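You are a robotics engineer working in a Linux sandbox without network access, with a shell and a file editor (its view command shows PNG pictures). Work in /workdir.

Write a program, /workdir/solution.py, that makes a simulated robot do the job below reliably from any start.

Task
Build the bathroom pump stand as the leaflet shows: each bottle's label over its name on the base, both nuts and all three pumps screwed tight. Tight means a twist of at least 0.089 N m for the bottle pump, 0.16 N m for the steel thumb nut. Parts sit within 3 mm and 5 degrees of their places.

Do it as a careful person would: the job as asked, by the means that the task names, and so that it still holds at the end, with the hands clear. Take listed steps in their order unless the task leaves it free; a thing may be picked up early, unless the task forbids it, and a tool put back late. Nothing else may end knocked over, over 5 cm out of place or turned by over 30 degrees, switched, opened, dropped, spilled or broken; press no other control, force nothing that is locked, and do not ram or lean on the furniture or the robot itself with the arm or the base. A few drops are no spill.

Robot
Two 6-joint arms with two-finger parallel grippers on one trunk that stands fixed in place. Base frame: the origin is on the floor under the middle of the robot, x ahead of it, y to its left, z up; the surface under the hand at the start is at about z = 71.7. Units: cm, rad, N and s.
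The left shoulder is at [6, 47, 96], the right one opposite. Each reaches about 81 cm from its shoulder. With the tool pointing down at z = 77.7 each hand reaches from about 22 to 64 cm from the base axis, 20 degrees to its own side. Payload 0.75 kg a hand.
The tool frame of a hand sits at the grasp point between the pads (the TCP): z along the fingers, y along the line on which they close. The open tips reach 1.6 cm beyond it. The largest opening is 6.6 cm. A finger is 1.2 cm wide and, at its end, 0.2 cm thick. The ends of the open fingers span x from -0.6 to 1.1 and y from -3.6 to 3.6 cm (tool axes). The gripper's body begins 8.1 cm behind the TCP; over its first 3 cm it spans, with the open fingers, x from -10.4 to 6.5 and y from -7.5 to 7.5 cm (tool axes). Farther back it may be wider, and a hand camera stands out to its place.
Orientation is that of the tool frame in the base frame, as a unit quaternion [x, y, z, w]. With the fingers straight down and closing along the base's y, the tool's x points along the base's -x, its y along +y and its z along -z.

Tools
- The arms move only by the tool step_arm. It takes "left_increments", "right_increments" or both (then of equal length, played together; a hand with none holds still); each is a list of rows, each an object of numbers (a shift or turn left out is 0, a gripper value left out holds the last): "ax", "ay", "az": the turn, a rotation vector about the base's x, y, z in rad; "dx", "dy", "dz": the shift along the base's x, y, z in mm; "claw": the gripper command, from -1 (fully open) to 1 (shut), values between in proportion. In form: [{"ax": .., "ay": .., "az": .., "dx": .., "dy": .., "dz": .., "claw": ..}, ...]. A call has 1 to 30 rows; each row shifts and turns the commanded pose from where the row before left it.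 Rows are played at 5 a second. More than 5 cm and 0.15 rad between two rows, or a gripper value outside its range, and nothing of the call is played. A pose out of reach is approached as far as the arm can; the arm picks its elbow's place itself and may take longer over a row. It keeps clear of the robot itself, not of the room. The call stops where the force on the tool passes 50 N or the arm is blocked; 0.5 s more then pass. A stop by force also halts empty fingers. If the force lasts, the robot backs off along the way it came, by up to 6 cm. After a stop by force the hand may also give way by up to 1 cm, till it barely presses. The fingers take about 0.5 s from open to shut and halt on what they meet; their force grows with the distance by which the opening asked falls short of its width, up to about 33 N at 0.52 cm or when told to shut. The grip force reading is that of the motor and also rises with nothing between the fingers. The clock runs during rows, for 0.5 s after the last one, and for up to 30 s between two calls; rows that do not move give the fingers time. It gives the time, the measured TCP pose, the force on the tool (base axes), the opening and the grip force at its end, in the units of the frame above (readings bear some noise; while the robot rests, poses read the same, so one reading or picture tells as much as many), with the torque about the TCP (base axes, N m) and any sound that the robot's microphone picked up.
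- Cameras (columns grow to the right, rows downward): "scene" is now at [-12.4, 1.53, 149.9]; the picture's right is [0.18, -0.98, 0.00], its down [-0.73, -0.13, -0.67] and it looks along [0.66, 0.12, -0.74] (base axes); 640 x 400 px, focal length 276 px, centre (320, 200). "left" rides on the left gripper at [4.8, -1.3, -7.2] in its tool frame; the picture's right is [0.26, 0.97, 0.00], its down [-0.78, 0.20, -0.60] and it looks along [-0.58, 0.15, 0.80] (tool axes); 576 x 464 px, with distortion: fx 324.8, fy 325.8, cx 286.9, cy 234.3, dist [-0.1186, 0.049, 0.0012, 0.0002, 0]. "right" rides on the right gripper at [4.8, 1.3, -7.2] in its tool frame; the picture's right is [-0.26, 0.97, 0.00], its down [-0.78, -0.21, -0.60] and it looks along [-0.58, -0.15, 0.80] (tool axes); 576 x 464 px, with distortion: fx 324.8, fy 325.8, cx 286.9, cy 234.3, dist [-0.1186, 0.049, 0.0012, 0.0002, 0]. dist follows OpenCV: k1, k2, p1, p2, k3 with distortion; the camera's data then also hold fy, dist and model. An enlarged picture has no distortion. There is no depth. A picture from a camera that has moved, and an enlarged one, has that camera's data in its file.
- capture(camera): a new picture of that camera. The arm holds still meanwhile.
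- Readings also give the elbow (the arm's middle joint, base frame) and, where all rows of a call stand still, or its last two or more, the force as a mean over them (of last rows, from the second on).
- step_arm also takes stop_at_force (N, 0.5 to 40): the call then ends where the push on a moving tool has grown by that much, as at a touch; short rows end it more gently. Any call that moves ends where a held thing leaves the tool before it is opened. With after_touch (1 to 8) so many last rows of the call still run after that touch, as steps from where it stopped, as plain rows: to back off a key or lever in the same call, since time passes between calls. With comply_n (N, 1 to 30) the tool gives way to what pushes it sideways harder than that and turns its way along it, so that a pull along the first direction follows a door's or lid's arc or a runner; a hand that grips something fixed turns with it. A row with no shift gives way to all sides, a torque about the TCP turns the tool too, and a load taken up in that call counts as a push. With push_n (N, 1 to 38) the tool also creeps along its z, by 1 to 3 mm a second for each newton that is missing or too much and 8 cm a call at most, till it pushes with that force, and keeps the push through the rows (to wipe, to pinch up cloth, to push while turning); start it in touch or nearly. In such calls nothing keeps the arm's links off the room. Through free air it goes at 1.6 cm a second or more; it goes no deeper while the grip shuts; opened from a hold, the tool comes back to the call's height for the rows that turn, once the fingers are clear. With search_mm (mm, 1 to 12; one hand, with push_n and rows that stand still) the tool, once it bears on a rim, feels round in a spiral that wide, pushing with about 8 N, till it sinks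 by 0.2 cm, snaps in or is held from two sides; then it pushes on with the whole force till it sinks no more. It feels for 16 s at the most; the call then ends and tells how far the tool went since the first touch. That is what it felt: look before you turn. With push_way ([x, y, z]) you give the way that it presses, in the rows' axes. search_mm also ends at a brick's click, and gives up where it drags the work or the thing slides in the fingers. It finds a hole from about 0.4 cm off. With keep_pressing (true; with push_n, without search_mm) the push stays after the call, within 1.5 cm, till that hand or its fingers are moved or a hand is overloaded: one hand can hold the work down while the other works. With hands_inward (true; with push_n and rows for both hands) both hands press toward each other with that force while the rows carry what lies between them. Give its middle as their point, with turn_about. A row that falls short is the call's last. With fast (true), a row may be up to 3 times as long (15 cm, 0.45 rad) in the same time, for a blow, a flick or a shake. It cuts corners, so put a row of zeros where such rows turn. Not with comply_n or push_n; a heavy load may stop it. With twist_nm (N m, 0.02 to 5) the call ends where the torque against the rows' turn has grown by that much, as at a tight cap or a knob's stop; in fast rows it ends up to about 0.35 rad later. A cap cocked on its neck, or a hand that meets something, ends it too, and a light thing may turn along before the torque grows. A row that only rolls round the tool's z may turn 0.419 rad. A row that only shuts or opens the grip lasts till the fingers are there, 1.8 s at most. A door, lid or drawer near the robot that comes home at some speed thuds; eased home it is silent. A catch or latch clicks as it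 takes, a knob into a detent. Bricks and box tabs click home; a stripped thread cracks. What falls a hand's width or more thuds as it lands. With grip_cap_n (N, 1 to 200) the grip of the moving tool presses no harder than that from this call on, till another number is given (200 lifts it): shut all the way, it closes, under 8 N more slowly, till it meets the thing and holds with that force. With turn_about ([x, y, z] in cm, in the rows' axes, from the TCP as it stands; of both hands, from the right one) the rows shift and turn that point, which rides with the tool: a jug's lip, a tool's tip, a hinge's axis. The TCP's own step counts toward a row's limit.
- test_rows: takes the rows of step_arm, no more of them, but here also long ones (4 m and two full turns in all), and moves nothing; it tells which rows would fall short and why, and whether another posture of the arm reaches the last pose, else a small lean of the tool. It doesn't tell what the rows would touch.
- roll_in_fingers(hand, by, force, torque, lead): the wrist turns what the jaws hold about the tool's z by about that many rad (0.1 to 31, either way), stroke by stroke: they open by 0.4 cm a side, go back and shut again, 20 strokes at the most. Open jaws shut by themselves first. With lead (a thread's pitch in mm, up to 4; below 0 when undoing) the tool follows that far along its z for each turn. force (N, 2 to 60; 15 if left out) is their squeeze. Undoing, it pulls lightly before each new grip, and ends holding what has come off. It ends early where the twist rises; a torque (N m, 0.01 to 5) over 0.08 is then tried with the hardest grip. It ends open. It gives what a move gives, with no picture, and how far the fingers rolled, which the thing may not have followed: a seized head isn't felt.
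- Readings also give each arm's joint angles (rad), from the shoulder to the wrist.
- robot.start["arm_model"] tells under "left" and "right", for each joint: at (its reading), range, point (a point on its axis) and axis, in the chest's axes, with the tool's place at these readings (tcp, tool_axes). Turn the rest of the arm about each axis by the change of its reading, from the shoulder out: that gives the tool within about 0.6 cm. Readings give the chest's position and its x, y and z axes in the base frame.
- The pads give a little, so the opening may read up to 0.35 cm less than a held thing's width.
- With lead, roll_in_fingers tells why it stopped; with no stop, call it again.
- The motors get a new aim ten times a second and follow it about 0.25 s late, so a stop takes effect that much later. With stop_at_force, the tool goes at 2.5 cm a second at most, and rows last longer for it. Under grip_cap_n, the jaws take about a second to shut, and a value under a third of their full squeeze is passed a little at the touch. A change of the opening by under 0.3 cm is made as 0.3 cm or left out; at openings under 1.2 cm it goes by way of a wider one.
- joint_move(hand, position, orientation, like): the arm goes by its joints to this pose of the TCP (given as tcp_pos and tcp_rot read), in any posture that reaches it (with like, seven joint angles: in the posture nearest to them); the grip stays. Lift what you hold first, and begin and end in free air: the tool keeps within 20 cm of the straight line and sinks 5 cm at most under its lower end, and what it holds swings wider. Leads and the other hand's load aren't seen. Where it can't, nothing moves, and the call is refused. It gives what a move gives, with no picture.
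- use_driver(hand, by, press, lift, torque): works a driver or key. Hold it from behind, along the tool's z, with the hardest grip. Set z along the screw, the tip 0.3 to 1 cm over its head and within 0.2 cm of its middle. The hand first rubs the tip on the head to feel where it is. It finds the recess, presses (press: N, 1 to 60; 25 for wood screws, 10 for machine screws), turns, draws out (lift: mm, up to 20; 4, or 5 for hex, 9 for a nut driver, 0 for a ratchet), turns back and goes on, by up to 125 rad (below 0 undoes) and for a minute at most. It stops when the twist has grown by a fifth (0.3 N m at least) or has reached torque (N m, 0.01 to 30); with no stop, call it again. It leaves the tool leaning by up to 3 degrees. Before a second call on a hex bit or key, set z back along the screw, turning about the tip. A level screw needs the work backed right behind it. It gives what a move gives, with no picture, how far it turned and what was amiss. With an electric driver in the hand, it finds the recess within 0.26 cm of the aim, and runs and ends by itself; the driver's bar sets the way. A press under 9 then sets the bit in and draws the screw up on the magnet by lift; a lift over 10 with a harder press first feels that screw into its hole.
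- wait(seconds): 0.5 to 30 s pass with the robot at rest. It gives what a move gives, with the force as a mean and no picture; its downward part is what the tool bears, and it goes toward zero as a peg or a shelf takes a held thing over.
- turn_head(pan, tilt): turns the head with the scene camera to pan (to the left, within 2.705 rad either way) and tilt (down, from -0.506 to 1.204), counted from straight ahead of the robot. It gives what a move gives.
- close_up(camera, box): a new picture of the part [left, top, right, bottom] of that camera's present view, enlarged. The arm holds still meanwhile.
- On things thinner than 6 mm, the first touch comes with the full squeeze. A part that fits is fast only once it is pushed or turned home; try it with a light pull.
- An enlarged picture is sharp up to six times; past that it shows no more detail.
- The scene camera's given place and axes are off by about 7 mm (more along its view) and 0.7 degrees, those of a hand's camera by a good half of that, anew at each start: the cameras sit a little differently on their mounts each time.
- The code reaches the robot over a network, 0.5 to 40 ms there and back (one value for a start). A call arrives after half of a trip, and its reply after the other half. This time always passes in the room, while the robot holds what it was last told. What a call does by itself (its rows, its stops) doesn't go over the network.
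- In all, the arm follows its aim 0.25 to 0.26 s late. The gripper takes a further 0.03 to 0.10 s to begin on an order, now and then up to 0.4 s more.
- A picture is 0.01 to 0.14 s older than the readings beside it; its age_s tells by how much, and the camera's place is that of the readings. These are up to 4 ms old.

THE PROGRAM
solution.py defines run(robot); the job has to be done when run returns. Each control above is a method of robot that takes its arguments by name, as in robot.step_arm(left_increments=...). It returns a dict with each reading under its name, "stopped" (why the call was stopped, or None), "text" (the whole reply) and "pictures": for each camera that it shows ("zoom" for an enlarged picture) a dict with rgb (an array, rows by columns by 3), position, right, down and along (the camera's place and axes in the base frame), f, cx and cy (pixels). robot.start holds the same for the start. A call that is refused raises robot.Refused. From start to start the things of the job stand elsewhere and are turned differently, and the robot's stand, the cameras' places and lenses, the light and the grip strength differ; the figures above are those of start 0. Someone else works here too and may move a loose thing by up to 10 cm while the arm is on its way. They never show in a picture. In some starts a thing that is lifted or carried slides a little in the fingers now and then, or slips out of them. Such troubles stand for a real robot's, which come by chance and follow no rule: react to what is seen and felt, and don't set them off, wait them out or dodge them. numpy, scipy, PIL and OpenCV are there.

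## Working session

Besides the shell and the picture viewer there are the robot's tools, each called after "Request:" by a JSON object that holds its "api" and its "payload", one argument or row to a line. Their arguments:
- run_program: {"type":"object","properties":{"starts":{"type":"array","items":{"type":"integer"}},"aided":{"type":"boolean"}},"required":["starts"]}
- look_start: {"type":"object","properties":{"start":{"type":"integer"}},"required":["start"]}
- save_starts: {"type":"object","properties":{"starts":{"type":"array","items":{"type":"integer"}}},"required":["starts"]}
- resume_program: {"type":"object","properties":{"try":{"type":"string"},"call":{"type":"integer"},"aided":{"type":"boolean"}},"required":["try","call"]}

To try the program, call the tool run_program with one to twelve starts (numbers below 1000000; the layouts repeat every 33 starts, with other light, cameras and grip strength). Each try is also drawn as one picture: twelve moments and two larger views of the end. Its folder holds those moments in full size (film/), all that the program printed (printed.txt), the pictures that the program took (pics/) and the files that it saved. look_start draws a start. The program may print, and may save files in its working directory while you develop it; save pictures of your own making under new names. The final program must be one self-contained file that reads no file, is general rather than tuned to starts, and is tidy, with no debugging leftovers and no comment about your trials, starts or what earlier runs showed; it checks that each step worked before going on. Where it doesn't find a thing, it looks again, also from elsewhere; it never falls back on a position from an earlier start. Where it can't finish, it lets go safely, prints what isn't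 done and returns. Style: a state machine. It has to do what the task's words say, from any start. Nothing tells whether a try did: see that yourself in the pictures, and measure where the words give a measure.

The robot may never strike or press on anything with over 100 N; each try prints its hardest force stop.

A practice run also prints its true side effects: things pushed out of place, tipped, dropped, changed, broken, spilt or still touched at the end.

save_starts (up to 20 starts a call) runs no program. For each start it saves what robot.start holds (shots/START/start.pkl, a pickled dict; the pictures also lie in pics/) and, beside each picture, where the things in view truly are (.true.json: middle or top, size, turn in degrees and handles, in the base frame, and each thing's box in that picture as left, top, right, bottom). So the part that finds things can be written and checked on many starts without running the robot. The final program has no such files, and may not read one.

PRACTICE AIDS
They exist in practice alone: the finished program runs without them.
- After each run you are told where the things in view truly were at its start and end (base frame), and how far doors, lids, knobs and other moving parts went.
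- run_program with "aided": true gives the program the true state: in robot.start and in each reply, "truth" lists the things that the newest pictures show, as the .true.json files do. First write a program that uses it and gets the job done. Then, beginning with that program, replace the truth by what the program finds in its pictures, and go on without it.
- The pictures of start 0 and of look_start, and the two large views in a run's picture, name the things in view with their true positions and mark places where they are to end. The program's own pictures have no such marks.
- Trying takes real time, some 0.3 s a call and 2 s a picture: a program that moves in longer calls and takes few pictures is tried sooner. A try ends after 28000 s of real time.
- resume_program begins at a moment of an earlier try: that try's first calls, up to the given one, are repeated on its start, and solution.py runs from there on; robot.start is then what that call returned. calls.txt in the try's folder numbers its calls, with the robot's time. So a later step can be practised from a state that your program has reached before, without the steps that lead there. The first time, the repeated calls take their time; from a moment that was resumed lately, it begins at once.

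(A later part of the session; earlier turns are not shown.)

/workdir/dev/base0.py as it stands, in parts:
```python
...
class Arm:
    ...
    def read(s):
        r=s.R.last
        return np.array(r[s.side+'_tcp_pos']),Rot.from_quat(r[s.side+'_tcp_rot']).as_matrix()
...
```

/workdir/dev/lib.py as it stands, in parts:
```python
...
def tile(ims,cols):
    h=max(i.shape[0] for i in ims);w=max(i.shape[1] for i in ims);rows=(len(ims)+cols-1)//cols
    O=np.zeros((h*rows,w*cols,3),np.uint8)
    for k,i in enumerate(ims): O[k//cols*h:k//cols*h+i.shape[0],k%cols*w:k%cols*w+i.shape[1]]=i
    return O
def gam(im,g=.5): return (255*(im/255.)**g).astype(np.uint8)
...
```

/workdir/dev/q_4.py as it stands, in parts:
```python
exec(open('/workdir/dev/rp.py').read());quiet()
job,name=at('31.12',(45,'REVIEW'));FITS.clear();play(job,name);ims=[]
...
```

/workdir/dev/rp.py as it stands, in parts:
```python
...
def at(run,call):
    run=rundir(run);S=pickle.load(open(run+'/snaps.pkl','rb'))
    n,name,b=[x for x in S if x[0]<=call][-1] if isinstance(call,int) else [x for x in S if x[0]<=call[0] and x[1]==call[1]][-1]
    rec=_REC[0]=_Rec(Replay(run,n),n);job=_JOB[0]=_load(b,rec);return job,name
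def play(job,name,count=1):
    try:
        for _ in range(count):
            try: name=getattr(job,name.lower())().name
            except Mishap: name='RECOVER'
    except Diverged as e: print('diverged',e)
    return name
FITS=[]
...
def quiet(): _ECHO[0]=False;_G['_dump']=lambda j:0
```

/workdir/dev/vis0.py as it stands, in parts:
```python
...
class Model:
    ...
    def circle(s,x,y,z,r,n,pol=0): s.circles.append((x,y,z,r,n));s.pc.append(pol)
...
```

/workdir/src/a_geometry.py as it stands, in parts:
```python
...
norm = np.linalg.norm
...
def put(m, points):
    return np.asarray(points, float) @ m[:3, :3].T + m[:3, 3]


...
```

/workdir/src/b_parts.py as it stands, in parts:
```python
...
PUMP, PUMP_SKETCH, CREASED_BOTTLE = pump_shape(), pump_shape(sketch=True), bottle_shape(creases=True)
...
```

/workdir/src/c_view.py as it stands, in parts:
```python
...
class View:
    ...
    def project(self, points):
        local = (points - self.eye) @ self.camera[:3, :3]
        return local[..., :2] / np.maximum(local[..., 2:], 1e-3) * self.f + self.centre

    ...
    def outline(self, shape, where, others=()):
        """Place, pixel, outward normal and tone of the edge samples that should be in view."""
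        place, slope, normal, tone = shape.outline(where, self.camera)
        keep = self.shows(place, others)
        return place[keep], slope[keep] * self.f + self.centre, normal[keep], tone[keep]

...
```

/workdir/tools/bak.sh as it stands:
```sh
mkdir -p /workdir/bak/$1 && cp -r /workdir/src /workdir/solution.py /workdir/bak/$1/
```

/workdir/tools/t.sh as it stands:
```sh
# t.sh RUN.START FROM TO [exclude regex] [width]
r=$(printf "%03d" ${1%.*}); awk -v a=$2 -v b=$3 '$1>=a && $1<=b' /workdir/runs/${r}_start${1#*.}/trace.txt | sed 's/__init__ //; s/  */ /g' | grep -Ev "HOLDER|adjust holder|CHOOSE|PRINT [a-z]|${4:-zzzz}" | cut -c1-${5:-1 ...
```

Request:
{"api": "run_program", "payload": {
  "starts": [3,10,12,0,19,5],
  "aided": true
}}

```text
start 3: the program ran to its end; ended at 946 s after 847 calls; force stops 1, the hardest at 56 N; side effects: none; picture: runs/032_start3/film.png
truly, at the start (base frame, cm): pump stand base middle [33.9, 17.0, 79.4], turned -70.0 degrees; square shampoo bottle middle [71.8, 28.0, 79.1], turned 80.0 degrees; square conditioner bottle middle [55.9, 22.3, 79.1], turned -113.0 degrees; square body wash bottle middle [46.0, 43.7, 79.1], turned 170.0 degrees; collar plate middle [52.1, 3.9, 74.3], turned -97.0 degrees; bottle pump middle [42.0, -13.3, 73.7], turned 136.0 degrees; bottle pump middle [34.6, -27.0, 73.7], turned 83.0 degrees; bottle pump middle [35.1, -17.2, 73.7], turned 143.0 degrees; steel thumb nut middle [33.1, -18.0, 73.1], turned 45.0 degrees; steel thumb nut middle [38.7, -43.3, 73.1], turned 39.0 degrees; wooden pump holder middle [48.0, -27.8, 77.8], turned -97.0 degrees; wooden plate rest middle [52.1, 3.9, 73.2], turned -97.0 degrees; pump stand leaflet middle [70.0, -5.3, 85.7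], turned -88.0 degrees
truly, at the end (base frame, cm): pump stand base middle [36.1, 9.2, 79.4], turned -69.0 degrees; square shampoo bottle middle [33.9, 15.0, 79.9], turned -69.0 degrees; square conditioner bottle middle [36.2, 9.2, 79.9], turned -69.0 degrees; square body wash bottle middle [38.4, 3.4, 79.9], turned -69.0 degrees; collar plate middle [36.2, 9.1, 84.7], turned 111.0 degrees; bottle pump middle [35.8, 9.8, 83.5], turned -146.0 degrees; bottle pump middle [34.6, -27.0, 73.7], turned 83.0 degrees; bottle pump middle [29.2, -6.7, 73.9], turned 30.0 degrees; steel thumb nut middle [40.3, -1.5, 85.7], turned 133.0 degrees; steel thumb nut middle [32.0, 19.9, 85.7], turned 49.0 degrees; wooden plate rest middle [52.1, 3.9, 73.2], turned -97.0 degrees; wooden pump holder middle [48.0, -27.8, 77.8], turned -97.0 degrees
 line 1919, in examine
    if (len(views) > 1 or not view) and not self._locate(thing, views or [self.scene(points)]):
                                            ~~~~~~~~~~~~^^^^^^^^^^^^^^^^^^^^^^^^^^^^^^^^^^^^^^
  File "solution.py", line 1872, in _locate
    spread = LOOSE if self.world.on_stand(thing.pose) else kind.spread(thing.pose)
                      ~~~~~~~~~~~~~~~~~~~^^^^^^^^^^^^
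  File "solution.py", line 1261, in on_stand
    x, y, z = put(inv(self.base.pose), where[:3, 3])
                  ~~~^^^^^^^^^^^^^^^^
  File "solution.py", line 53, in inv
    return pose(-m[:3, :3].T @ m[:3, 3], m[:3, :3].T)
                 ~^^^^^^^^
TypeError: 'NoneType' object is not subscriptable

calls 847 clock 946 cpu 113 mishaps 12 !! CRASH Traceback (most recent call last):
  File "solution.py", line 2683, in run
    job = _JOB[0] = Job(rec); job.run()
                              ~~~~~~~^^
  File "solution.py", line 2140, in run
    state = getattr(self, state.name.lower())()
  File "solution.py", line 2667, in

start 10: the program ran to its end; ended at 1076 s after 1041 calls; force stops 0; side effects: none; picture: runs/032_start10/film.png
truly, at the start (base frame, cm): pump stand base middle [31.8, 14.9, 78.1], turned 77.0 degrees; square shampoo bottle middle [59.9, 5.6, 77.8], turned 73.0 degrees; square conditioner bottle middle [52.2, 43.9, 77.8], turned 12.0 degrees; square body wash bottle middle [56.9, 31.7, 77.8], turned 20.0 degrees; collar plate middle [46.8, 8.0, 73.0], turned -68.0 degrees; bottle pump middle [34.2, -11.9, 72.6], turned -166.0 degrees; bottle pump middle [31.8, -37.1, 72.6], turned 56.0 degrees; steel thumb nut middle [44.3, -20.9, 71.8], turned 4.0 degrees; steel thumb nut middle [36.9, -23.8, 71.8], turned 34.0 degrees; wooden plate rest middle [46.8, 8.0, 71.9], turned -68.0 degrees; wooden pump holder middle [54.2, -30.8, 76.5], turned -95.0 degrees
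truly, at the end (base frame, cm): pump stand base middle [31.2, 14.8, 78.1], turned 75.0 degrees; square shampoo bottle middle [29.6, 8.8, 78.6], turned 74.0 degrees; square conditioner bottle middle [31.2, 14.8, 78.6], turned 74.0 degrees; square body wash bottle middle [32.7, 20.8, 78.6], turned 74.0 degrees; collar plate middle [31.2, 14.8, 83.4], turned -104.0 degrees; bottle pump middle [29.8, 8.2, 81.4], turned 15.0 degrees; bottle pump middle [33.4, 20.6, 81.4], turned 75.0 degrees; bottle pump middle [31.8, 14.6, 81.4], turned 69.0 degrees; steel thumb nut middle [28.3, 3.7, 84.4], turned -122.0 degrees; steel thumb nut middle [34.1, 26.0, 84.4], turned 73.0 degrees
calls 1041 clock 1076 cpu 76 mishaps 0 PRINT The pump stand is built.

start 12: the program ran to its end; ended at 1262 s after 1226 calls; force stops 0; side effects: none; picture: runs/032_start12/film.png
truly, at the start (base frame, cm): pump stand base middle [37.4, 5.2, 78.6], turned -96.0 degrees; square shampoo bottle middle [53.1, 40.1, 78.4], turned -52.0 degrees; square conditioner bottle middle [24.5, 24.6, 78.4], turned 110.0 degrees; square body wash bottle middle [38.8, 33.0, 78.4], turned -154.0 degrees; collar plate middle [48.4, 1.5, 73.5], turned -96.0 degrees; bottle pump middle [33.7, -18.2, 73.2], turned 105.0 degrees; bottle pump middle [32.6, -57.6, 73.2], turned 142.0 degrees; bottle pump middle [28.7, -18.2, 73.2], turned -87.0 degrees; steel thumb nut middle [45.5, -28.5, 72.4], turned 162.0 degrees; steel thumb nut middle [36.5, -21.9, 72.4], turned 114.0 degrees; pump stand leaflet middle [63.2, -23.7, 84.9], turned -99.0 degrees; wooden pump holder middle [27.7, -44.3, 82.9], turned 91.0 degrees; wooden plate rest middle [48.4, 1.5, 72.5], turned -96.0 degrees
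truly, at the end (base frame, cm): pump stand base middle [36.5, 5.4, 78.6], turned -100.0 degrees; square shampoo bottle middle [37.5, 11.5, 79.2], turned -101.0 degrees; square conditioner bottle middle [36.5, 5.4, 79.2], turned -101.0 degrees; square body wash bottle middle [35.4, -0.7, 79.2], turned -101.0 degrees; collar plate middle [36.5, 5.3, 84.0], turned -100.0 degrees; bottle pump middle [35.8, 5.5, 81.9], turned -99.0 degrees; bottle pump middle [36.9, 11.6, 81.9], turned -100.0 degrees; bottle pump middle [36.0, -1.1, 81.9], turned 59.0 degrees; steel thumb nut middle [38.4, 16.7, 84.9], turned -91.0 degrees; steel thumb nut middle [34.5, -6.0, 84.9], turned 59.0 degrees; wooden pump holder middle [27.7, -44.3, 82.9], turned 91.0 degrees
calls 1226 clock 1262 cpu 92 mishaps 3 PRINT The pump stand is built.

start 0: the program ran to its end; ended at 1063 s after 857 calls; force stops 0; side effects: pumps pump0 is still touched; picture: runs/032_start0/film.png
truly, at the start (base frame, cm): pump stand base middle [29.8, 7.2, 78.6], turned -84.0 degrees; square shampoo bottle middle [28.3, 34.5, 78.4], turned -80.0 degrees; square conditioner bottle middle [38.4, 39.9, 78.4], turned 166.0 degrees; square body wash bottle middle [48.0, 53.6, 78.4], turned 44.0 degrees; collar plate middle [45.9, 11.8, 73.5], turned -69.0 degrees; bottle pump middle [57.9, -25.5, 74.0], turned -126.0 degrees; bottle pump middle [56.2, -11.7, 73.1], turned -173.0 degrees; bottle pump middle [35.0, -13.7, 73.1], turned 141.0 degrees; steel thumb nut middle [47.4, -40.6, 72.4], turned 93.0 degrees; steel thumb nut middle [30.1, -32.4, 72.4], turned -94.0 degrees; wooden pump holder middle [50.1, -17.8, 77.1], turned -82.0 degrees; wooden plate rest middle [45.9, 11.8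, 72.5], turned -69.0 degrees; pump stand leaflet middle [68.9, 18.4, 84.9], turned -85.0 degrees
truly, at the end (base frame, cm): pump stand base middle [29.5, 7.2, 78.6], turned -83.0 degrees; square shampoo bottle middle [28.7, 13.3, 79.2], turned -84.0 degrees; square conditioner bottle middle [29.5, 7.2, 79.2], turned -82.0 degrees; square body wash bottle middle [30.3, 1.0, 79.2], turned -83.0 degrees; collar plate middle [29.5, 7.1, 84.0], turned -83.0 degrees; bottle pump middle [30.0, 5.9, 90.3], turned -51.0 degrees; bottle pump middle [56.2, -11.7, 73.1], turned -173.0 degrees; bottle pump middle [28.8, 7.3, 82.7], turned -104.0 degrees; steel thumb nut middle [28.0, 18.6, 84.9], turned 16.0 degrees; steel thumb nut middle [31.0, -4.2, 84.9], turned -62.0 degrees; wooden plate rest middle [46.0, 11.8, 72.5], turned -69.0 degrees; wooden pump holder middle [50.2, -17.8, 77.1], turned -82.0 degrees; pump stand leaflet middle [68.9, 18.4, 84.9], turned -85.0 degrees
   try: return old(job)
                ~~~^^^^^
  File "solution.py", line 2496, in recover
    self.driver.get_clear(arm)
    ~~~~~~~~~~~~~~~~~~~~~^^^^^
  File "solution.py", line 1645, in get_clear
    self.pass_through(arm, arm.tool, self.planner.escape(arm) or [3 * unit(UP - arm.tool[:3, 2])])
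                                     ~~~~~~~~~~~~~~~~~~~^^^^^
  File "solution.py", line 1518, in escape
    found = self.way_out(arm, tool, arm.opening, others, self.world.table, least, lift, carried)
  File "solution.py", line 1403, in way_out
    best = [rise[-1]] * (lift > 0) + [offset], cost
           ~~~~~~~~~~~^~~~~~~~~~~~
TypeError: can't multiply sequence by non-int of type 'numpy.bool'

calls 857 clock 1063 cpu 195 mishaps 9 !! CRASH Traceback (most recent call last):
  File "solution.py", line 2683, in run
    job = _JOB[0] = Job(rec); job.run()
                              ~~~~~~~^^
  File "solution.py", line 2140, in run
    state = getattr(self, state.name.lower())()
  File "solution.py", line 2667, in

start 19: the program ran to its end; ended at 886 s after 874 calls; force stops 0; side effects: none; picture: runs/032_start19/film.png
truly, at the start (base frame, cm): pump stand base middle [35.5, 21.1, 78.8], turned -104.0 degrees; square shampoo bottle middle [48.3, 23.4, 78.6], turned 103.0 degrees; square conditioner bottle middle [49.8, 37.8, 78.6], turned 98.0 degrees; square body wash bottle middle [47.5, 46.7, 78.6], turned 92.0 degrees; collar plate middle [48.8, -1.3, 73.7], turned -83.0 degrees; bottle pump middle [59.1, -25.2, 73.1], turned 79.0 degrees; bottle pump middle [27.4, -2.1, 73.3], turned 145.0 degrees; bottle pump middle [35.2, -13.9, 73.3], turned 13.0 degrees; steel thumb nut middle [32.9, -20.8, 72.6], turned 47.0 degrees; steel thumb nut middle [28.7, -6.5, 72.6], turned -164.0 degrees; wooden plate rest middle [48.8, -1.3, 72.7], turned -83.0 degrees; wooden pump holder middle [53.2, -34.8, 83.1], turned 99.0 degrees; pump stand leaflet middle [68.5, 1.3, 85.1], turned -81.0 degrees
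truly, at the end (base frame, cm): pump stand base middle [35.4, 21.1, 78.8], turned -104.0 degrees; square shampoo bottle middle [36.9, 27.2, 79.4], turned -104.0 degrees; square conditioner bottle middle [35.4, 21.1, 79.4], turned -106.0 degrees; square body wash bottle middle [33.9, 15.1, 79.4], turned -104.0 degrees; collar plate middle [35.5, 21.2, 84.2], turned 76.0 degrees; bottle pump middle [59.1, -25.2, 73.1], turned 79.0 degrees; bottle pump middle [36.0, 20.8, 82.1], turned 63.0 degrees; bottle pump middle [33.2, 15.1, 82.9], turned -91.0 degrees; steel thumb nut middle [32.6, 10.0, 85.1], turned 97.0 degrees; steel thumb nut middle [38.2, 32.3, 85.1], turned -161.0 degrees
calls 874 clock 886 cpu 69 mishaps 0 PRINT Not done: the pump isn't in place; the pump isn't tight

start 5: the program ran to its end; ended at 1035 s after 990 calls; force stops 0; side effects: none; picture: runs/032_start5/film.png
truly, at the start (base frame, cm): pump stand base middle [27.2, -3.7, 79.5], turned -86.0 degrees; square shampoo bottle middle [44.2, 42.6, 79.3], turned 11.0 degrees; square conditioner bottle middle [38.6, 14.4, 79.3], turned 34.0 degrees; square body wash bottle middle [41.0, 22.4, 79.3], turned 8.0 degrees; collar plate middle [52.9, 3.3, 74.4], turned -69.0 degrees; bottle pump middle [37.5, -11.8, 73.9], turned 68.0 degrees; bottle pump middle [33.2, -38.4, 73.9], turned 3.0 degrees; bottle pump middle [33.1, -30.7, 74.1], turned 50.0 degrees; steel thumb nut middle [55.5, -47.1, 73.3], turned 109.0 degrees; steel thumb nut middle [57.6, -13.6, 73.3], turned -55.0 degrees; wooden pump holder middle [49.7, -30.1, 78.0], turned -88.0 degrees; wooden plate rest middle [52.9, 3.3, 73.4], turned -69.0 degrees; pump stand leaflet middle [72.3, -7.8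, 85.9], turned -87.0 degrees
truly, at the end (base frame, cm): pump stand base middle [27.2, -3.6, 79.5], turned -86.0 degrees; square shampoo bottle middle [26.8, 2.6, 80.1], turned -86.0 degrees; square conditioner bottle middle [27.2, -3.6, 80.1], turned -87.0 degrees; square body wash bottle middle [27.7, -9.8, 80.1], turned -87.0 degrees; collar plate middle [27.2, -3.6, 84.9], turned -86.0 degrees; bottle pump middle [27.4, -3.0, 82.8], turned 165.0 degrees; bottle pump middle [33.2, -38.4, 73.9], turned 3.0 degrees; bottle pump middle [27.0, -9.9, 82.8], turned -86.0 degrees; steel thumb nut middle [28.0, -15.1, 85.8], turned 136.0 degrees; steel thumb nut middle [26.4, 7.8, 85.8], turned -44.0 degrees
Traceback (most recent call last):
  File "solution.py", line 2683, in run
    job = _JOB[0] = Job(rec); job.run()
                              ~~~~~~~^^
  File "solution.py", line 2140, in run
    state = getattr(self, state.name.lower())()
  File "solution.py", line 2667, in new
    try: return old(job)
                ~~~^^^^^
  File "solution.py", line 2549, in finish
    undone += ["the holder isn't back in its place"] * self.world.holder_away
              ~~~~~~~~~~~~~~~~~~~~~~~~~~~~~~~~~~~~~~~^~~~~~~~~~~~~~~~~~~~~~~~
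TypeError: can't multiply sequence by non-int of type 'numpy.bool'

calls 990 clock 1035 cpu 62 mishaps 3 !! CRASH Traceback (most recent call last):
  File "solution.py", line 2683, in run
    job = _JOB[0] = Job(rec); job.run()
                              ~~~~~~~^^
  File "solution.py", line 2140, in run
    state = getattr(self, state.name.lower())()
  File "solution.py", line 2667, in
```

```bash
cd /workdir; sh tools/bak.sh c; cat > tools/m.sh <<'E'
# m.sh RUN: mishaps of all starts of a run
for d in /workdir/runs/$(printf "%03d" $1)_start*; do echo "== ${d##*start}"; grep -E '!!|GIVE_UP' $d/trace.txt | sed 's/  */ /g; s/Mishap//' | cut -c1-${2:-130}; done
E
sh tools/m.sh 32; sh tools/t.sh 32.10 560 9999 "fit<|twist|steer|press|see_stand|set_open|REVIEW|find" 110
```

```text
== 0
 643 748 !! CARRY pump1 ('the arm finds no free way') @ _travel<travel<carry
 651 748 !! CARRY pump1 ('the arm finds no free way') @ _travel<travel<carry
 659 748 !! CARRY pump1 ('the arm finds no free way') @ _travel<travel<carry
 795 976 !! TURN pump0 ('the pump has left its thread') @ turn
 806 987 !! EXAMINE pump0 ("the pump isn't where it was thought") @ examine
 848 1056 !! SEAT pump1 ('the hand is held back') @ take_stock<follow<pass_through<seat
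 857 1063 !! CARRY pump1 ('the hand is held back') @ take_stock<follow<glide<_travel<travel<carry
 857 1063 !! RECOVER pump1 TypeError("can't multiply sequence by non-int of type 'numpy.bool'") @ way_out<escape<get_clear<recover
 857 1063 !! CRASH Traceback (most recent call last):
== 10
== 12
 626 641 !! TURN pump0 ('the pump has left its thread') @ turn
 648 674 !! GRASP pump0 ("the pump isn't where it was") @ grasp
1021 1070 !! TURN pump1 ('stopped in row 1 (left hand): the held thing left the tool; the commanded pose is now the measured one')
== 19
 873 883 GIVE_UP pump1
== 3
 653 704 !! TURN pump1 ('the pump has left its thread') @ turn
 684 740 !! SEAT pump2 ('the hand is held back') @ take_stock<follow<pass_through<seat
 698 744 !! SEAT pump2 ('the hand is held back') @ take_stock<follow<pass_through<seat
 707 763 !! CARRY pump2 ('stopped in row 15 (right hand): the force on the tool passed its limit at 56 N (the readings are from af
 732 796 !! SEAT pump2 ("the stand isn't where it was") @ see_stand<seat
 745 801 !! SEAT pump2 ("the stand isn't where it was") @ see_stand<seat
 770 844 !! EXAMINE pump1 ("the pump isn't where it was thought") @ examine
 785 864 !! EXAMINE pump1 ("the pump isn't where it was thought") @ examine
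 823 921 !! SEAT pump2 ('the hand is held back') @ take_stock<follow<pass_through<seat
 833 926 !! CARRY pump2 ('the hand is held back') @ take_stock<follow<glide<_travel<travel<carry
 847 946 !! EXAMINE pump2 TypeError("'NoneType' object is not subscriptable") @ inv<on_stand<_locate<examine<examine
 847 946 !! CRASH Traceback (most recent call last):
== 5
 261 287 !! EXAMINE nut1 ("the nut isn't where it was thought") @ examine
 970 1004 GIVE_UP -
 990 1035 !! FINISH holder TypeError("can't multiply sequence by non-int of type 'numpy.bool'") @ finish
 990 1035 !! CRASH Traceback (most recent call last):
 568 591 screw 4.21 True total 37.8 tight True idle 0.111 
 572 593 fit_mounted nut0 (11.59,0.03,12.56 y-36.3 t0.3) 
 578 593 route pump1 l w3.0 t15 o1.4 c1.5 @34,-9 -> l w3.0 t75 o2.2 c3.2 slot6 
 578 593 GRASP pump1
 581 598 adjust pump1 True (34.49,-8.88,72.62 y104.0 t89.2) ERR[ 0.24 0.23 -0.07] y-166 t90 
 587 607 CARRY pump1
 589 607 see_load (34.34,-8.48,80.71 y104.0 t88.7) ERR[0.2 0.33 0. ] y-156 t89 open2.94 
 592 611 see_load (33.82,20.85,98.49 y77.1 t1.6) ERR[ 0.29 0.46 -0.09] y77 t1 open2.94 
 592 611 SEAT pump1
 597 613 see_load (33.24,21.27,95.96 y77.6 t0.1) ERR[ 0.34 0.41 -0.04] y77 t0 open2.94 
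 602 616 lower to 9.30 at 9.35 
 603 618 lower to 7.60 at 7.61 
 604 622 lower to 1.70 at 1.79 
 605 624 lower to -0.30 at 0.10 
 605 624 RELEASE pump1
 609 627 fit_mounted pump1 (6.13,-0.05,13.67 y0.6 t0.8) 
 609 627 GRIP pump1
 609 627 stroke pump1 l w3.0 t0 o1.4 c0.0 slot6 2.3 3.4 
 621 638 fit_mounted pump1 (6.12,-0.03,13.68 y1.7 t0.5) 
 624 642 TURN pump1
 629 648 screw 3.40 False total 3.4 tight False idle 0.109 
 633 651 fit_mounted pump1 (6.14,-0.06,13.41 y166.9 t0.4) 
 633 651 GRIP pump1
 633 651 stroke pump1 l w3.0 t0 o1.4 c0.0 slot6 2.5 3.2 
 636 655 fit_mounted pump1 (6.13,-0.05,13.40 y165.9 t0.7) 
 638 658 TURN pump1
 646 666 screw 3.20 False total 6.6 tight False idle 0.109 
 650 669 fit_mounted pump1 (6.15,-0.07,13.19 y-17.9 t1.0) 
 650 669 GRIP pump1
 650 669 stroke pump1 l w3.0 t0 o1.4 c0.0 slot6 2.6 3.1 
 653 672 fit_mounted pump1 (6.17,0.07,13.25 y-173.3 t0.9) 
 653 672 GRIP pump1
 653 672 stroke pump1 l w3.0 t0 o1.4 c0.0 slot6 2.2 3.5 
 656 674 fit_mounted pump1 (6.11,0.01,13.24 y-16.1 t0.3) 
 656 674 GRIP pump1
 656 674 stroke pump1 l w3.0 t0 o1.4 c0.0 slot6 2.6 3.1 
 659 676 fit_mounted pump1 (6.16,-0.00,13.23 y-172.2 t0.8) 
 659 676 GRIP pump1
 659 676 stroke pump1 l w3.0 t0 o1.4 c0.0 slot6 2.2 3.6 
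 662 678 fit_mounted pump1 (6.11,-0.00,13.26 y-16.5 t0.1) 
 662 678 GRIP pump1
 662 678 stroke pump1 l w3.0 t0 o1.4 c0.0 slot6 2.6 3.1 
 665 680 fit_mounted pump1 (6.14,0.01,13.26 y-172.9 t0.7) 
 665 680 GRIP pump1
 665 680 stroke pump1 l w3.0 t0 o1.4 c0.0 slot6 2.2 3.6 
 668 682 fit_mounted pump1 (6.09,0.03,13.35 y-14.8 t1.2) 
 668 682 GRIP pump1
 668 682 stroke pump1 l w3.0 t0 o1.4 c0.0 slot6 2.6 3.2 
 671 684 fit_mounted pump1 (6.15,0.03,13.22 y-16.4 t0.3) 
 673 688 TURN pump1
 678 694 screw 3.20 False total 9.8 tight False idle 0.109 
 682 697 fit_mounted pump1 (6.14,-0.04,13.02 y159.4 t0.2) 
 682 697 GRIP pump1
 682 697 stroke pump1 l w3.0 t0 o1.4 c0.0 slot6 2.7 3.1 
 685 701 fit_mounted pump1 (6.14,-0.02,13.03 y158.3 t0.6) 
 687 704 TURN pump1
 702 717 screw 2.84 True total 12.6 tight True idle 0.109 
 706 721 fit_mounted pump1 (6.20,-0.04,12.81 y-1.3 t1.0) 
 712 721 route pump0 r w3.0 t45 o2.2 c0.7 @34,-39 -> r w3.0 t45 o2.2 c1.8 slot0 
 712 721 GRASP pump0
 716 730 adjust pump0 True (34.02,-39.00,72.53 y-34.0 t89.9) ERR[ 0.39 0.2 -0.1 ] y56 t90 
 720 736 CARRY pump0
 722 736 see_load (33.76,-38.91,76.26 y-34.4 t90.0) ERR[ 0.34 0.21 -0.08] y52 t90 open2.94 
 725 742 see_load (31.85,15.13,98.08 y-147.1 t0.8) ERR[ 0.07 0.17 -0.12] y-147 t0 open2.94 
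 725 742 SEAT pump0
 730 743 see_load (31.74,14.78,95.74 y-147.0 t0.6) ERR[ 0.15 0.16 -0.17] y-147 t1 open2.94 
 738 750 lower to 9.30 at 9.41 
 739 752 lower to 7.60 at 7.84 
 740 755 lower to 1.70 at 2.31 
 741 757 lower to 3.50 at 2.87 
 743 757 see_load (31.81,14.59,87.63 y-156.3 t0.7) ERR[ 0.02 0.11 -0.08] y-156 t1 open2.94 
 747 760 lower to 1.70 at 2.90 
 748 761 lower to 3.50 at 3.54 
 750 761 see_load (31.91,14.98,88.31 y-155.6 t0.3) ERR[ 0.02 0.14 -0.09] y-155 t1 open2.94 
 755 765 lower to 1.70 at 2.50 
 756 776 feel_in 0.02 clock: 776.3 left_tcp_pos: [17.23, 60.45, 108.2] left_tcp_rot: [-0.436, 0.9, -0.01, 0.00
 756 776 RELEASE pump0
 760 780 fit_mounted pump0 (-0.09,-0.01,13.66 y125.3 t1.0) 
 760 780 GRIP pump0
 760 780 stroke pump0 l w3.0 t0 o1.4 c0.0 slot0 0.0 5.8 
 772 794 fit_mounted pump0 (0.00,0.01,13.59 y127.2 t0.7) 
 775 799 TURN pump0
 782 809 screw 3.60 False total 3.6 tight False idle 0.112 
 786 812 fit_mounted pump0 (-0.06,-0.01,13.42 y156.2 t0.6) 
 786 812 GRIP pump0
 786 812 stroke pump0 l w3.0 t0 o1.4 c0.0 slot0 2.6 3.1 
 789 815 fit_mounted pump0 (-0.00,0.10,13.39 y155.0 t1.3) 
 794 822 TURN pump0
 799 828 screw 3.10 False total 6.7 tight False idle 0.112 
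 803 830 fit_mounted pump0 (-0.06,0.01,13.16 y-33.3 t0.9) 
 803 830 GRIP pump0
 803 830 stroke pump0 l w3.0 t0 o1.4 c0.0 slot0 2.8 3.0 
 806 833 fit_mounted pump0 (-0.06,0.02,13.10 y-21.6 t1.3) 
 806 833 GRIP pump0
 806 833 stroke pump0 l w3.0 t0 o1.4 c0.0 slot0 2.6 3.2 
 809 835 fit_mounted pump0 (0.02,0.07,13.18 y-21.1 t0.8) 
 813 841 TURN pump0
 818 847 screw 3.20 False total 9.9 tight False idle 0.112 
 822 849 fit_mounted pump0 (0.03,0.07,12.96 y155.3 t1.3) 
 822 849 GRIP pump0
 822 849 stroke pump0 l w3.0 t0 o1.4 c0.0 slot0 2.6 3.1 
 825 853 fit_mounted pump0 (-0.03,0.15,13.04 y153.9 t0.6) 
 832 861 TURN pump0
 850 875 screw 2.82 True total 12.7 tight True idle 0.112 
 854 878 fit_mounted pump0 (0.06,0.02,12.76 y-149.1 t1.1) 
 860 878 route pump2 r w1.6 t4 o1.4 c2.6 @62,-37 -> r w1.6 t0 o1.4 c2.1 @40,-12 cpu15
 860 878 GRASP pump2
 864 901 adjust pump2 True (61.59,-36.53,72.45 y-110.9 t89.3) ERR[ 0.33 0.33 -0.24] y-22 t90 
 871 911 CARRY pump2
 873 911 see_load (61.77,-36.45,78.44 y-111.2 t88.3) ERR[ 0.42 0.31 -0.17] y3 t89 open1.61 
 876 915 see_load (39.70,-11.73,76.36 y-179.4 t89.9) ERR[0.31 0.18 0.04] y-109 t91 open1.61 
 876 915 SET_DOWN pump2
 878 918 RELEASE pump2
 880 921 EXAMINE pump2
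 884 925 examine pump2 (40.03,-12.11,72.59 y179.5 t90.0) ERR[ 0.32 0.16 -0.11] y-91 t90 w0.00 frontTrue 
 884 925 route pump2 r w3.0 t45 o2.2 c0.2 @40,-12 -> r w3.0 t45 o2.2 c1.6 slot-6 
 884 925 GRASP pump2
 887 929 adjust pump2 True (40.03,-12.04,72.62 y179.5 t89.5) ERR[ 0.33 0.22 -0.1 ] y-91 t90 
 892 936 CARRY pump2
 894 936 see_load (39.89,-12.18,75.28 y179.6 t89.3) ERR[ 10.18 -27.41 -6.23] y72 t0 open2.97 
 897 940 see_load (30.34,8.77,98.42 y-100.7 t1.4) ERR[ 0.29 0.03 -0.09] y-98 t1 open2.97 
 897 940 SEAT pump2
 902 942 see_load (30.86,8.68,95.95 y-101.8 t0.2) ERR[ 0.35 0.02 -0.05] y-100 t0 open2.97 
 906 945 lower to 9.30 at 9.49 
 907 947 lower to 7.60 at 7.79 
 908 951 lower to 1.70 at 1.92 
 909 953 lower to -0.30 at 0.63 
 910 954 lower to 1.40 at 0.86 
 912 954 see_load (30.86,8.77,85.62 y-88.9 t0.9) ERR[ 0.21 0.19 -0.07] y-87 t1 open2.97 
 917 958 lower to -0.30 at 0.55 
 918 960 lower to 1.40 at 1.35 
 920 960 see_load (30.65,8.54,86.13 y-87.4 t0.5) ERR[ 0.31 0.12 -0.06] y-87 t1 open2.97 
 928 966 lower to -0.30 at 0.03 
 928 966 RELEASE pump2
 932 970 fit_mounted pump2 (-6.24,0.01,13.72 y-164.6 t1.3) 
 932 970 GRIP pump2
 932 970 stroke pump2 l w3.0 t0 o1.4 c0.0 slot-6 1.8 3.9 
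 944 983 fit_mounted pump2 (-6.29,0.06,13.69 y-145.3 t0.7) 
 944 983 GRIP pump2
 944 983 stroke pump2 l w3.0 t0 o1.4 c0.0 slot-6 1.5 4.3 
 947 985 fit_mounted pump2 (-6.27,0.01,13.81 y-145.3 t0.1) 
 952 991 TURN pump2
 957 1000 screw 0.60 False total 0.6 tight False idle 0.107 
 961 1003 fit_mounted pump2 (-6.19,0.06,13.63 y-67.6 t1.0) 
 961 1003 GRIP pump2
 961 1003 stroke pump2 l w3.0 t0 o1.4 c0.0 slot-6 0.1 5.6 
 964 1007 fit_mounted pump2 (-6.18,0.03,13.54 y-67.3 t0.8) 
 969 1014 TURN pump2
 976 1022 screw 5.60 False total 6.2 tight False idle 0.107 
 980 1025 fit_mounted pump2 (-6.33,0.01,13.28 y-155.0 t1.1) 
 980 1025 GRIP pump2
 980 1025 stroke pump2 l w3.0 t0 o1.4 c0.0 slot-6 1.6 4.1 
 983 1029 fit_mounted pump2 (-6.25,0.12,13.37 y-155.2 t1.4) 
 987 1034 TURN pump2
 993 1041 screw 4.10 False total 10.3 tight False idle 0.107 
 997 1044 fit_mounted pump2 (-6.31,0.01,13.02 y110.5 t0.5) 
 997 1044 GRIP pump2
 997 1044 stroke pump2 l w3.0 t0 o1.4 c0.0 slot-6 0.2 5.6 
1000 1049 fit_mounted pump2 (-6.18,-0.02,13.02 y111.4 t1.1) 
1004 1054 TURN pump2
1023 1069 screw 3.14 True total 13.4 tight True idle 0.107 
1027 1072 fit_mounted pump2 (-6.12,-0.09,12.66 y-59.9 t1.0) 
1033 1072 INSPECT pump2
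1041 1076 fit_mounted body (6.25,0.00,0.80 y-0.0 t0.0) 
1041 1076 fit_mounted conditioner (0.01,0.01,0.80 y-0.1 t0.1) 
1041 1076 fit_mounted shampoo (-6.22,0.03,0.80 y-0.8 t0.2) 
1041 1076 fit_mounted plate (-0.10,-0.02,11.97 y0.7 t1.4) 
1041 1076 fit_mounted nut0 (11.59,0.02,12.54 y-36.3 t0.6) 
1041 1076 fit_mounted nut1 (-11.59,0.02,12.50 y155.2 t0.7) 
1041 1076 fit_mounted pump0 (0.04,0.06,12.83 y-146.6 t0.8) 
1041 1076 fit_mounted pump1 (6.27,0.07,12.87 y-107.6 t1.2) 
1041 1076 fit_mounted pump2 (-6.18,0.05,12.79 y-59.4 t0.7) 
1041 1076 FINISH pump2
1041 1076 PRINT The pump stand is built.
```

```bash
cd /workdir && cat > dev/q_5.py <<'E'
exec(open('/workdir/dev/rp.py').read());quiet()
ims=[]
for a in sys.argv[1:]:
    run,call,st=a.split(':')
    job,name=at(run,(int(call),st));FITS.clear();play(job,name)
    f,shape,guess,views,others=[x for x in FITS if x[1] is PUMP][-1];print(a,f.quality,f.count)
    for v in views:
        c=v.project(put(f.pose,(0,0,3)));sc=v.f/norm(v.eye-put(f.pose,(0,0,3)));s=36/sc
        M=np.array([[s,0,180-s*c[0]],[0,s,180-s*c[1]]]);im=gam(cv2.warpAffine(np.clip(v.rgb[...,::-1],0,255).astype(np.uint8),M,(360,360),flags=cv2.INTER_CUBIC),.55)
        P,u,n,t=v.outline(shape,f.pose,others)
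        for a in u: cv2.circle(im,tuple(np.round((M@np.r_[a,1])*16).astype(int)),10,(255,0,255),-1,cv2.LINE_AA,4)
        ims.append(im)
cv2.imwrite('v/a.png',tile(ims,4))
E
OMP_NUM_THREADS=1 python3 dev/q_5.py 32.10:650:GRIP 32.10:653:GRIP 32.10:832:TURN 32.10:944:GRIP 32.0:790:TURN 32.3:650:TURN
```

```text
32.10:650:GRIP 0.5828220858895705 163
32.10:653:GRIP 0.6971428571428572 175
32.10:832:TURN 0.5170454545454546 176
32.10:944:GRIP 0.5818181818181818 165
32.0:790:TURN 0.3375 160
32.3:650:TURN 0.3148148148148148 162
```

View /workdir/v/a.png

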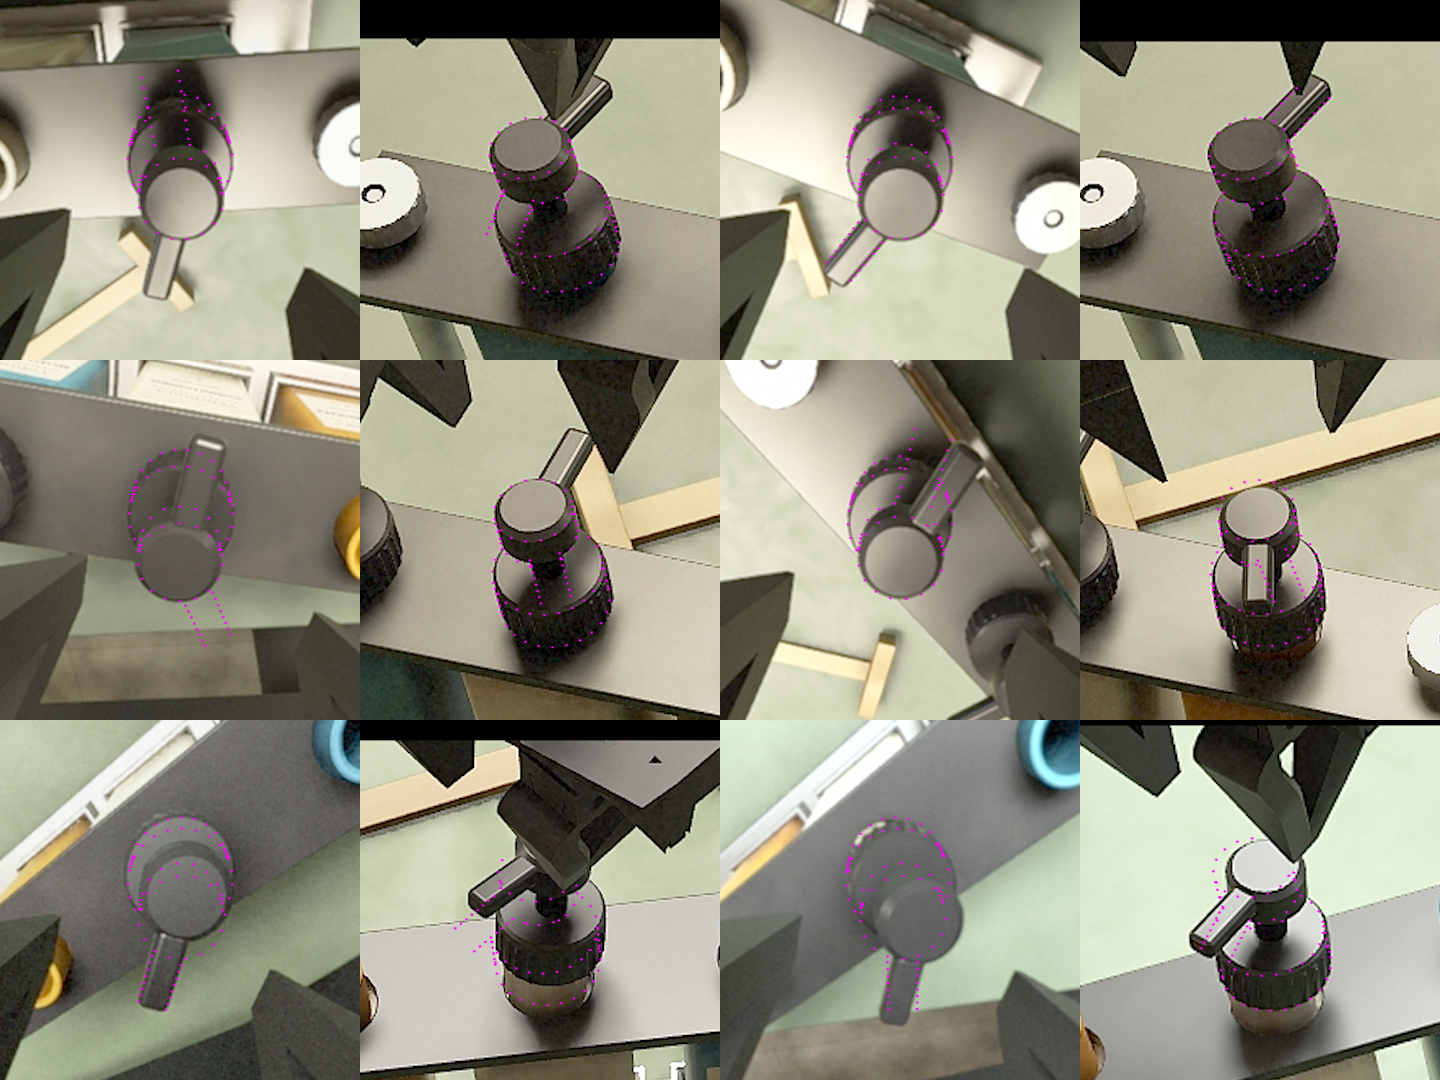

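```bash
cd /workdir && X="fit<|steer|see_stand|REVIEW|find|GRIP|TURN|RELEASE"; sh tools/t.sh 32.0 700 795 "$X" 90 | awk '{ if ($3=="twist") printf "[%s %s %s]",$4,$6,$7; else {$2="";print}}'; echo; sh tools/t.sh 32.19 760 875 "$X" 90 | awk '{ if ($3=="twist") printf "[%s %s %s]",$4,$6,$7; else {$2="";print}}'
```

```text
700  adjust pump0 True (36.47,-12.16,73.01 y51.1 t89.5) ERR[-0.76 -0.13 -0.3 ] y141 t9
706  set_opening right 0.0 -> 0.94 grip32.7
707  CARRY pump0
709  see_load (36.11,-12.37,75.85 y50.8 t90.7) ERR[-0.74 -0.13 -0.2 ] y130 t91 open0.9
712  see_load (29.77,-23.04,76.30 y59.9 t90.4) ERR[-0.81 -0.12 -0.18] y-30 t90 open0.9
712  SET_DOWN pump0
715  press miss d[-0.08 0.02 0.16|0.1 0.2 -0.0] F[1.4, -1.7, 8.4]
717  EXAMINE pump0
721  examine pump0 (29.09,-22.86,73.01 y63.8 t89.9) ERR[-0.95 -0.27 -0.09] y154 t90 w0
721  route pump0 r w3.0 t30 o2.2 c0.5 @29,-23 -> r w3.0 t60 o2.2 c1.9 slot0
721  GRASP pump0
724  adjust pump0 True (29.10,-22.87,73.04 y63.8 t89.6) ERR[-0.94 -0.28 -0.09] y154 t9
730  set_opening right 0.0 -> 2.92 grip33.4
731  CARRY pump0
733  see_load (29.29,-22.60,83.40 y63.9 t89.3) ERR[-0.85 -0.21 0.17] y161 t90 open2.92
736  see_load (28.51,6.83,98.51 y172.8 t0.5) ERR[-1. -0.13 -0.28] y170 t1 open2.92
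736  SEAT pump0
741  see_load (28.74,6.87,96.41 y172.0 t0.2) ERR[-1.05 -0.12 -0.29] y169 t0 open2.92
748  press miss d[-0.06 0.00 -0.14|0.2 0.2 -1.5] F[-0.3, -9.5, 1.1]
748  lower to 9.30 at 9.16
749  press miss d[-0.06 -0.22 -0.22|-0.5 0.1 -2.4] F[-2.3, -17.9, 0.0]
749  lower to 7.60 at 7.38
750  press miss d[-0.01 -0.07 -0.12|-0.1 -0.2 -4.3] F[-0.8, -13.9, 1.6]
750  lower to 1.70 at 1.58
751  press miss d[0.03 0.05 0.71|0.3 -1.0 -4.2] F[-2.2, -14.8, 6.6]
751  lower to -0.30 at 0.41
752  press miss d[-0.09 -0.18 -0.86|-1.0 -0.5 -4.3] F[-0.5, -1.0, -5.5]
752  lower to 1.40 at 0.54
754  see_load (28.56,6.73,85.80 y168.0 t1.4) ERR[-1.08 -0.13 -0.32] y165 t1 open2.92
759  press miss d[0.01 0.12 0.45|0.5 0.2 -4.9] F[-0.9, -3.8, 3.0]
759  lower to -0.30 at 0.15
763  fit_mounted pump0 (-0.01,0.08,13.50 y-85.0 t0.8)
763  stroke pump0 l w3.0 t0 o1.4 c0.0 slot0 0.0 5.7
[0.10 0.09 z94.06][0.10 0.04 z94.04][0.10 0.12 z94.03][0.10 0.09 z94.04][-0.10 -0.07 z94.04][-0.10 -0.10 z94.05][-0.10 -0.09 z94.05][-0.10 -0.11 z94.05]776  fit_mounted pump0 (-0.12,0.10,13.62 y-142.0 t0.8)
776  stroke pump0 l w3.0 t0 o1.4 c0.0 slot0 1.0 4.7
779  fit_mounted pump0 (-0.11,0.08,13.56 y-112.8 t0.5)
779  stroke pump0 l w3.0 t0 o1.4 c0.0 slot0 0.5 5.2
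782  fit_mounted pump0 (-0.11,0.09,13.57 y-111.9 t1.0)
787  set_opening left 0.0 -> 2.96 grip12.4
788  press miss d[-0.05 0.12 -0.23|-0.5 -0.4 -0.1] F[2.5, -6.0, -4.2]
[4.28 0.13 z86.73]790  press miss d[0.17 0.04 0.82|1.0 -0.4 -0.0] F[-4.2, 7.8, 9.0]
[0.92 0.21 z85.77]791  screw 0.92 False total 0.9 tight False idle 0.090
795  fit_mounted pump0 None
795  RECOVER pump0

767  press miss d[-0.08 0.00 0.19|0.0 0.5 4.1] F[-7.0, -11.9, -0.4]
767  lower to 9.30 at 9.49
768  press miss d[-0.05 -0.15 0.12|-1.0 0.2 5.3] F[-10.0, -16.8, -1.2]
768  lower to 7.60 at 7.72
769  press miss d[0.06 -0.04 0.43|0.1 -0.3 13.2] F[-1.3, -0.9, 2.7]
769  lower to 1.70 at 2.13
770  press miss d[0.04 -0.08 0.33|-0.6 -0.3 13.8] F[-6.6, -10.3, 3.2]
770  lower to -0.30 at 0.03
774  fit_mounted pump1 (6.34,-0.00,13.66 y1.3 t0.3)
774  stroke pump1 l w3.0 t0 o1.4 c0.0 slot6 2.2 3.5
[0.10 0.17 z94.55][0.10 0.08 z94.55][0.10 0.12 z94.55][0.10 0.05 z94.59][-0.10 -0.14 z94.62][-0.10 -0.13 z94.62][-0.10 -0.13 z94.62][-0.10 -0.11 z94.62]786  fit_mounted pump1 (6.34,-0.11,13.61 y33.6 t1.5)
786  stroke pump1 l w3.0 t0 o1.4 c0.0 slot6 1.7 4.1
789  fit_mounted pump1 (6.37,0.06,13.51 y10.9 t0.8)
789  stroke pump1 l w3.0 t0 o1.4 c0.0 slot6 2.1 3.7
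792  fit_mounted pump1 (6.36,-0.07,13.63 y31.8 t0.3)
792  stroke pump1 l w3.0 t0 o1.4 c0.0 slot6 1.7 4.1
795  fit_mounted pump1 (6.36,0.06,13.51 y10.9 t0.8)
795  stroke pump1 l w3.0 t0 o1.4 c0.0 slot6 2.1 3.7
798  fit_mounted pump1 (6.34,-0.08,13.61 y31.1 t0.4)
798  stroke pump1 l w3.0 t0 o1.4 c0.0 slot6 1.7 4.0
801  fit_mounted pump1 (6.34,0.09,13.47 y10.8 t0.7)
801  stroke pump1 l w3.0 t0 o1.4 c0.0 slot6 2.1 3.7
804  fit_mounted pump1 (6.34,0.09,13.45 y32.6 t0.8)
804  stroke pump1 l w3.0 t0 o1.4 c0.0 slot6 1.7 4.1
807  fit_mounted pump1 (6.31,0.13,13.39 y10.7 t0.9)
807  stroke pump1 l w3.0 t0 o1.4 c0.0 slot6 2.1 3.7
810  fit_mounted pump1 (6.35,0.08,13.47 y30.9 t0.9)
810  stroke pump1 l w3.0 t0 o1.4 c0.0 slot6 1.7 4.0
813  fit_mounted pump1 (6.34,0.09,13.45 y10.6 t0.8)
813  stroke pump1 l w3.0 t0 o1.4 c0.0 slot6 2.1 3.7
816  fit_mounted pump1 (6.33,0.11,13.42 y31.3 t0.7)
816  stroke pump1 l w3.0 t0 o1.4 c0.0 slot6 1.7 4.0
819  fit_mounted pump1 (6.31,0.11,13.42 y10.5 t0.8)
819  stroke pump1 l w3.0 t0 o1.4 c0.0 slot6 2.1 3.7
822  fit_mounted pump1 (6.31,0.07,13.39 y30.8 t0.7)
822  stroke pump1 l w3.0 t0 o1.4 c0.0 slot6 1.7 4.0
825  fit_mounted pump1 (6.32,0.08,13.46 y10.5 t0.6)
825  stroke pump1 l w3.0 t0 o1.4 c0.0 slot6 2.1 3.7
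828  fit_mounted pump1 (6.36,-0.07,13.64 y32.0 t0.5)
828  stroke pump1 l w3.0 t0 o1.4 c0.0 slot6 1.7 4.1
831  fit_mounted pump1 (6.36,0.05,13.52 y10.9 t0.8)
831  stroke pump1 l w3.0 t0 o1.4 c0.0 slot6 2.1 3.7
834  fit_mounted pump1 (6.32,-0.08,13.78 y35.1 t0.2)
834  stroke pump1 l w3.0 t0 o1.4 c0.0 slot6 1.6 4.1
837  fit_mounted pump1 (6.34,0.04,13.58 y11.0 t0.6)
837  stroke pump1 l w3.0 t0 o1.4 c0.0 slot6 2.1 3.7
840  fit_mounted pump1 (6.32,-0.08,13.82 y35.3 t0.1)
840  stroke pump1 l w3.0 t0 o1.4 c0.0 slot6 1.6 4.1
843  fit_mounted pump1 (6.36,0.06,13.52 y10.9 t0.8)
843  stroke pump1 l w3.0 t0 o1.4 c0.0 slot6 2.1 3.7
846  fit_mounted pump1 (6.33,-0.07,13.78 y33.2 t0.5)
846  stroke pump1 l w3.0 t0 o1.4 c0.0 slot6 1.7 4.1
849  fit_mounted pump1 (6.36,0.04,13.54 y11.0 t0.9)
849  stroke pump1 l w3.0 t0 o1.4 c0.0 slot6 2.1 3.7
852  fit_mounted pump1 (6.33,-0.09,13.78 y33.8 t0.4)
852  stroke pump1 l w3.0 t0 o1.4 c0.0 slot6 1.7 4.1
855  fit_mounted pump1 (6.35,0.03,13.63 y11.0 t0.6)
855  stroke pump1 l w3.0 t0 o1.4 c0.0 slot6 2.1 3.7
858  fit_mounted pump1 (6.34,-0.10,13.84 y36.2 t0.4)
858  stroke pump1 l w3.0 t0 o1.4 c0.0 slot6 1.6 4.1
861  fit_mounted pump1 (6.34,0.01,13.65 y10.9 t0.5)
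861  stroke pump1 l w3.0 t0 o1.4 c0.0 slot6 2.1 3.7
864  fit_mounted pump1 (6.34,-0.10,13.81 y33.1 t0.7)
864  stroke pump1 l w3.0 t0 o1.4 c0.0 slot6 1.7 4.1
867  fit_mounted pump1 (6.37,0.03,13.58 y11.2 t0.8)
867  stroke pump1 l w3.0 t0 o1.4 c0.0 slot6 2.0 3.7
870  fit_mounted pump1 (6.34,-0.11,13.69 y34.1 t0.5)
870  stroke pump1 l w3.0 t0 o1.4 c0.0 slot6 1.6 4.1
873  fit_mounted pump1 (6.35,0.03,13.51 y10.7 t0.7)
873  stroke pump1 l w3.0 t0 o1.4 c0.0 slot6 2.1 3.7
873  GIVE_UP pump1
873  FINISH pump1
874  PRINT Not done: the pump isn't in place; the pump isn't tight
```

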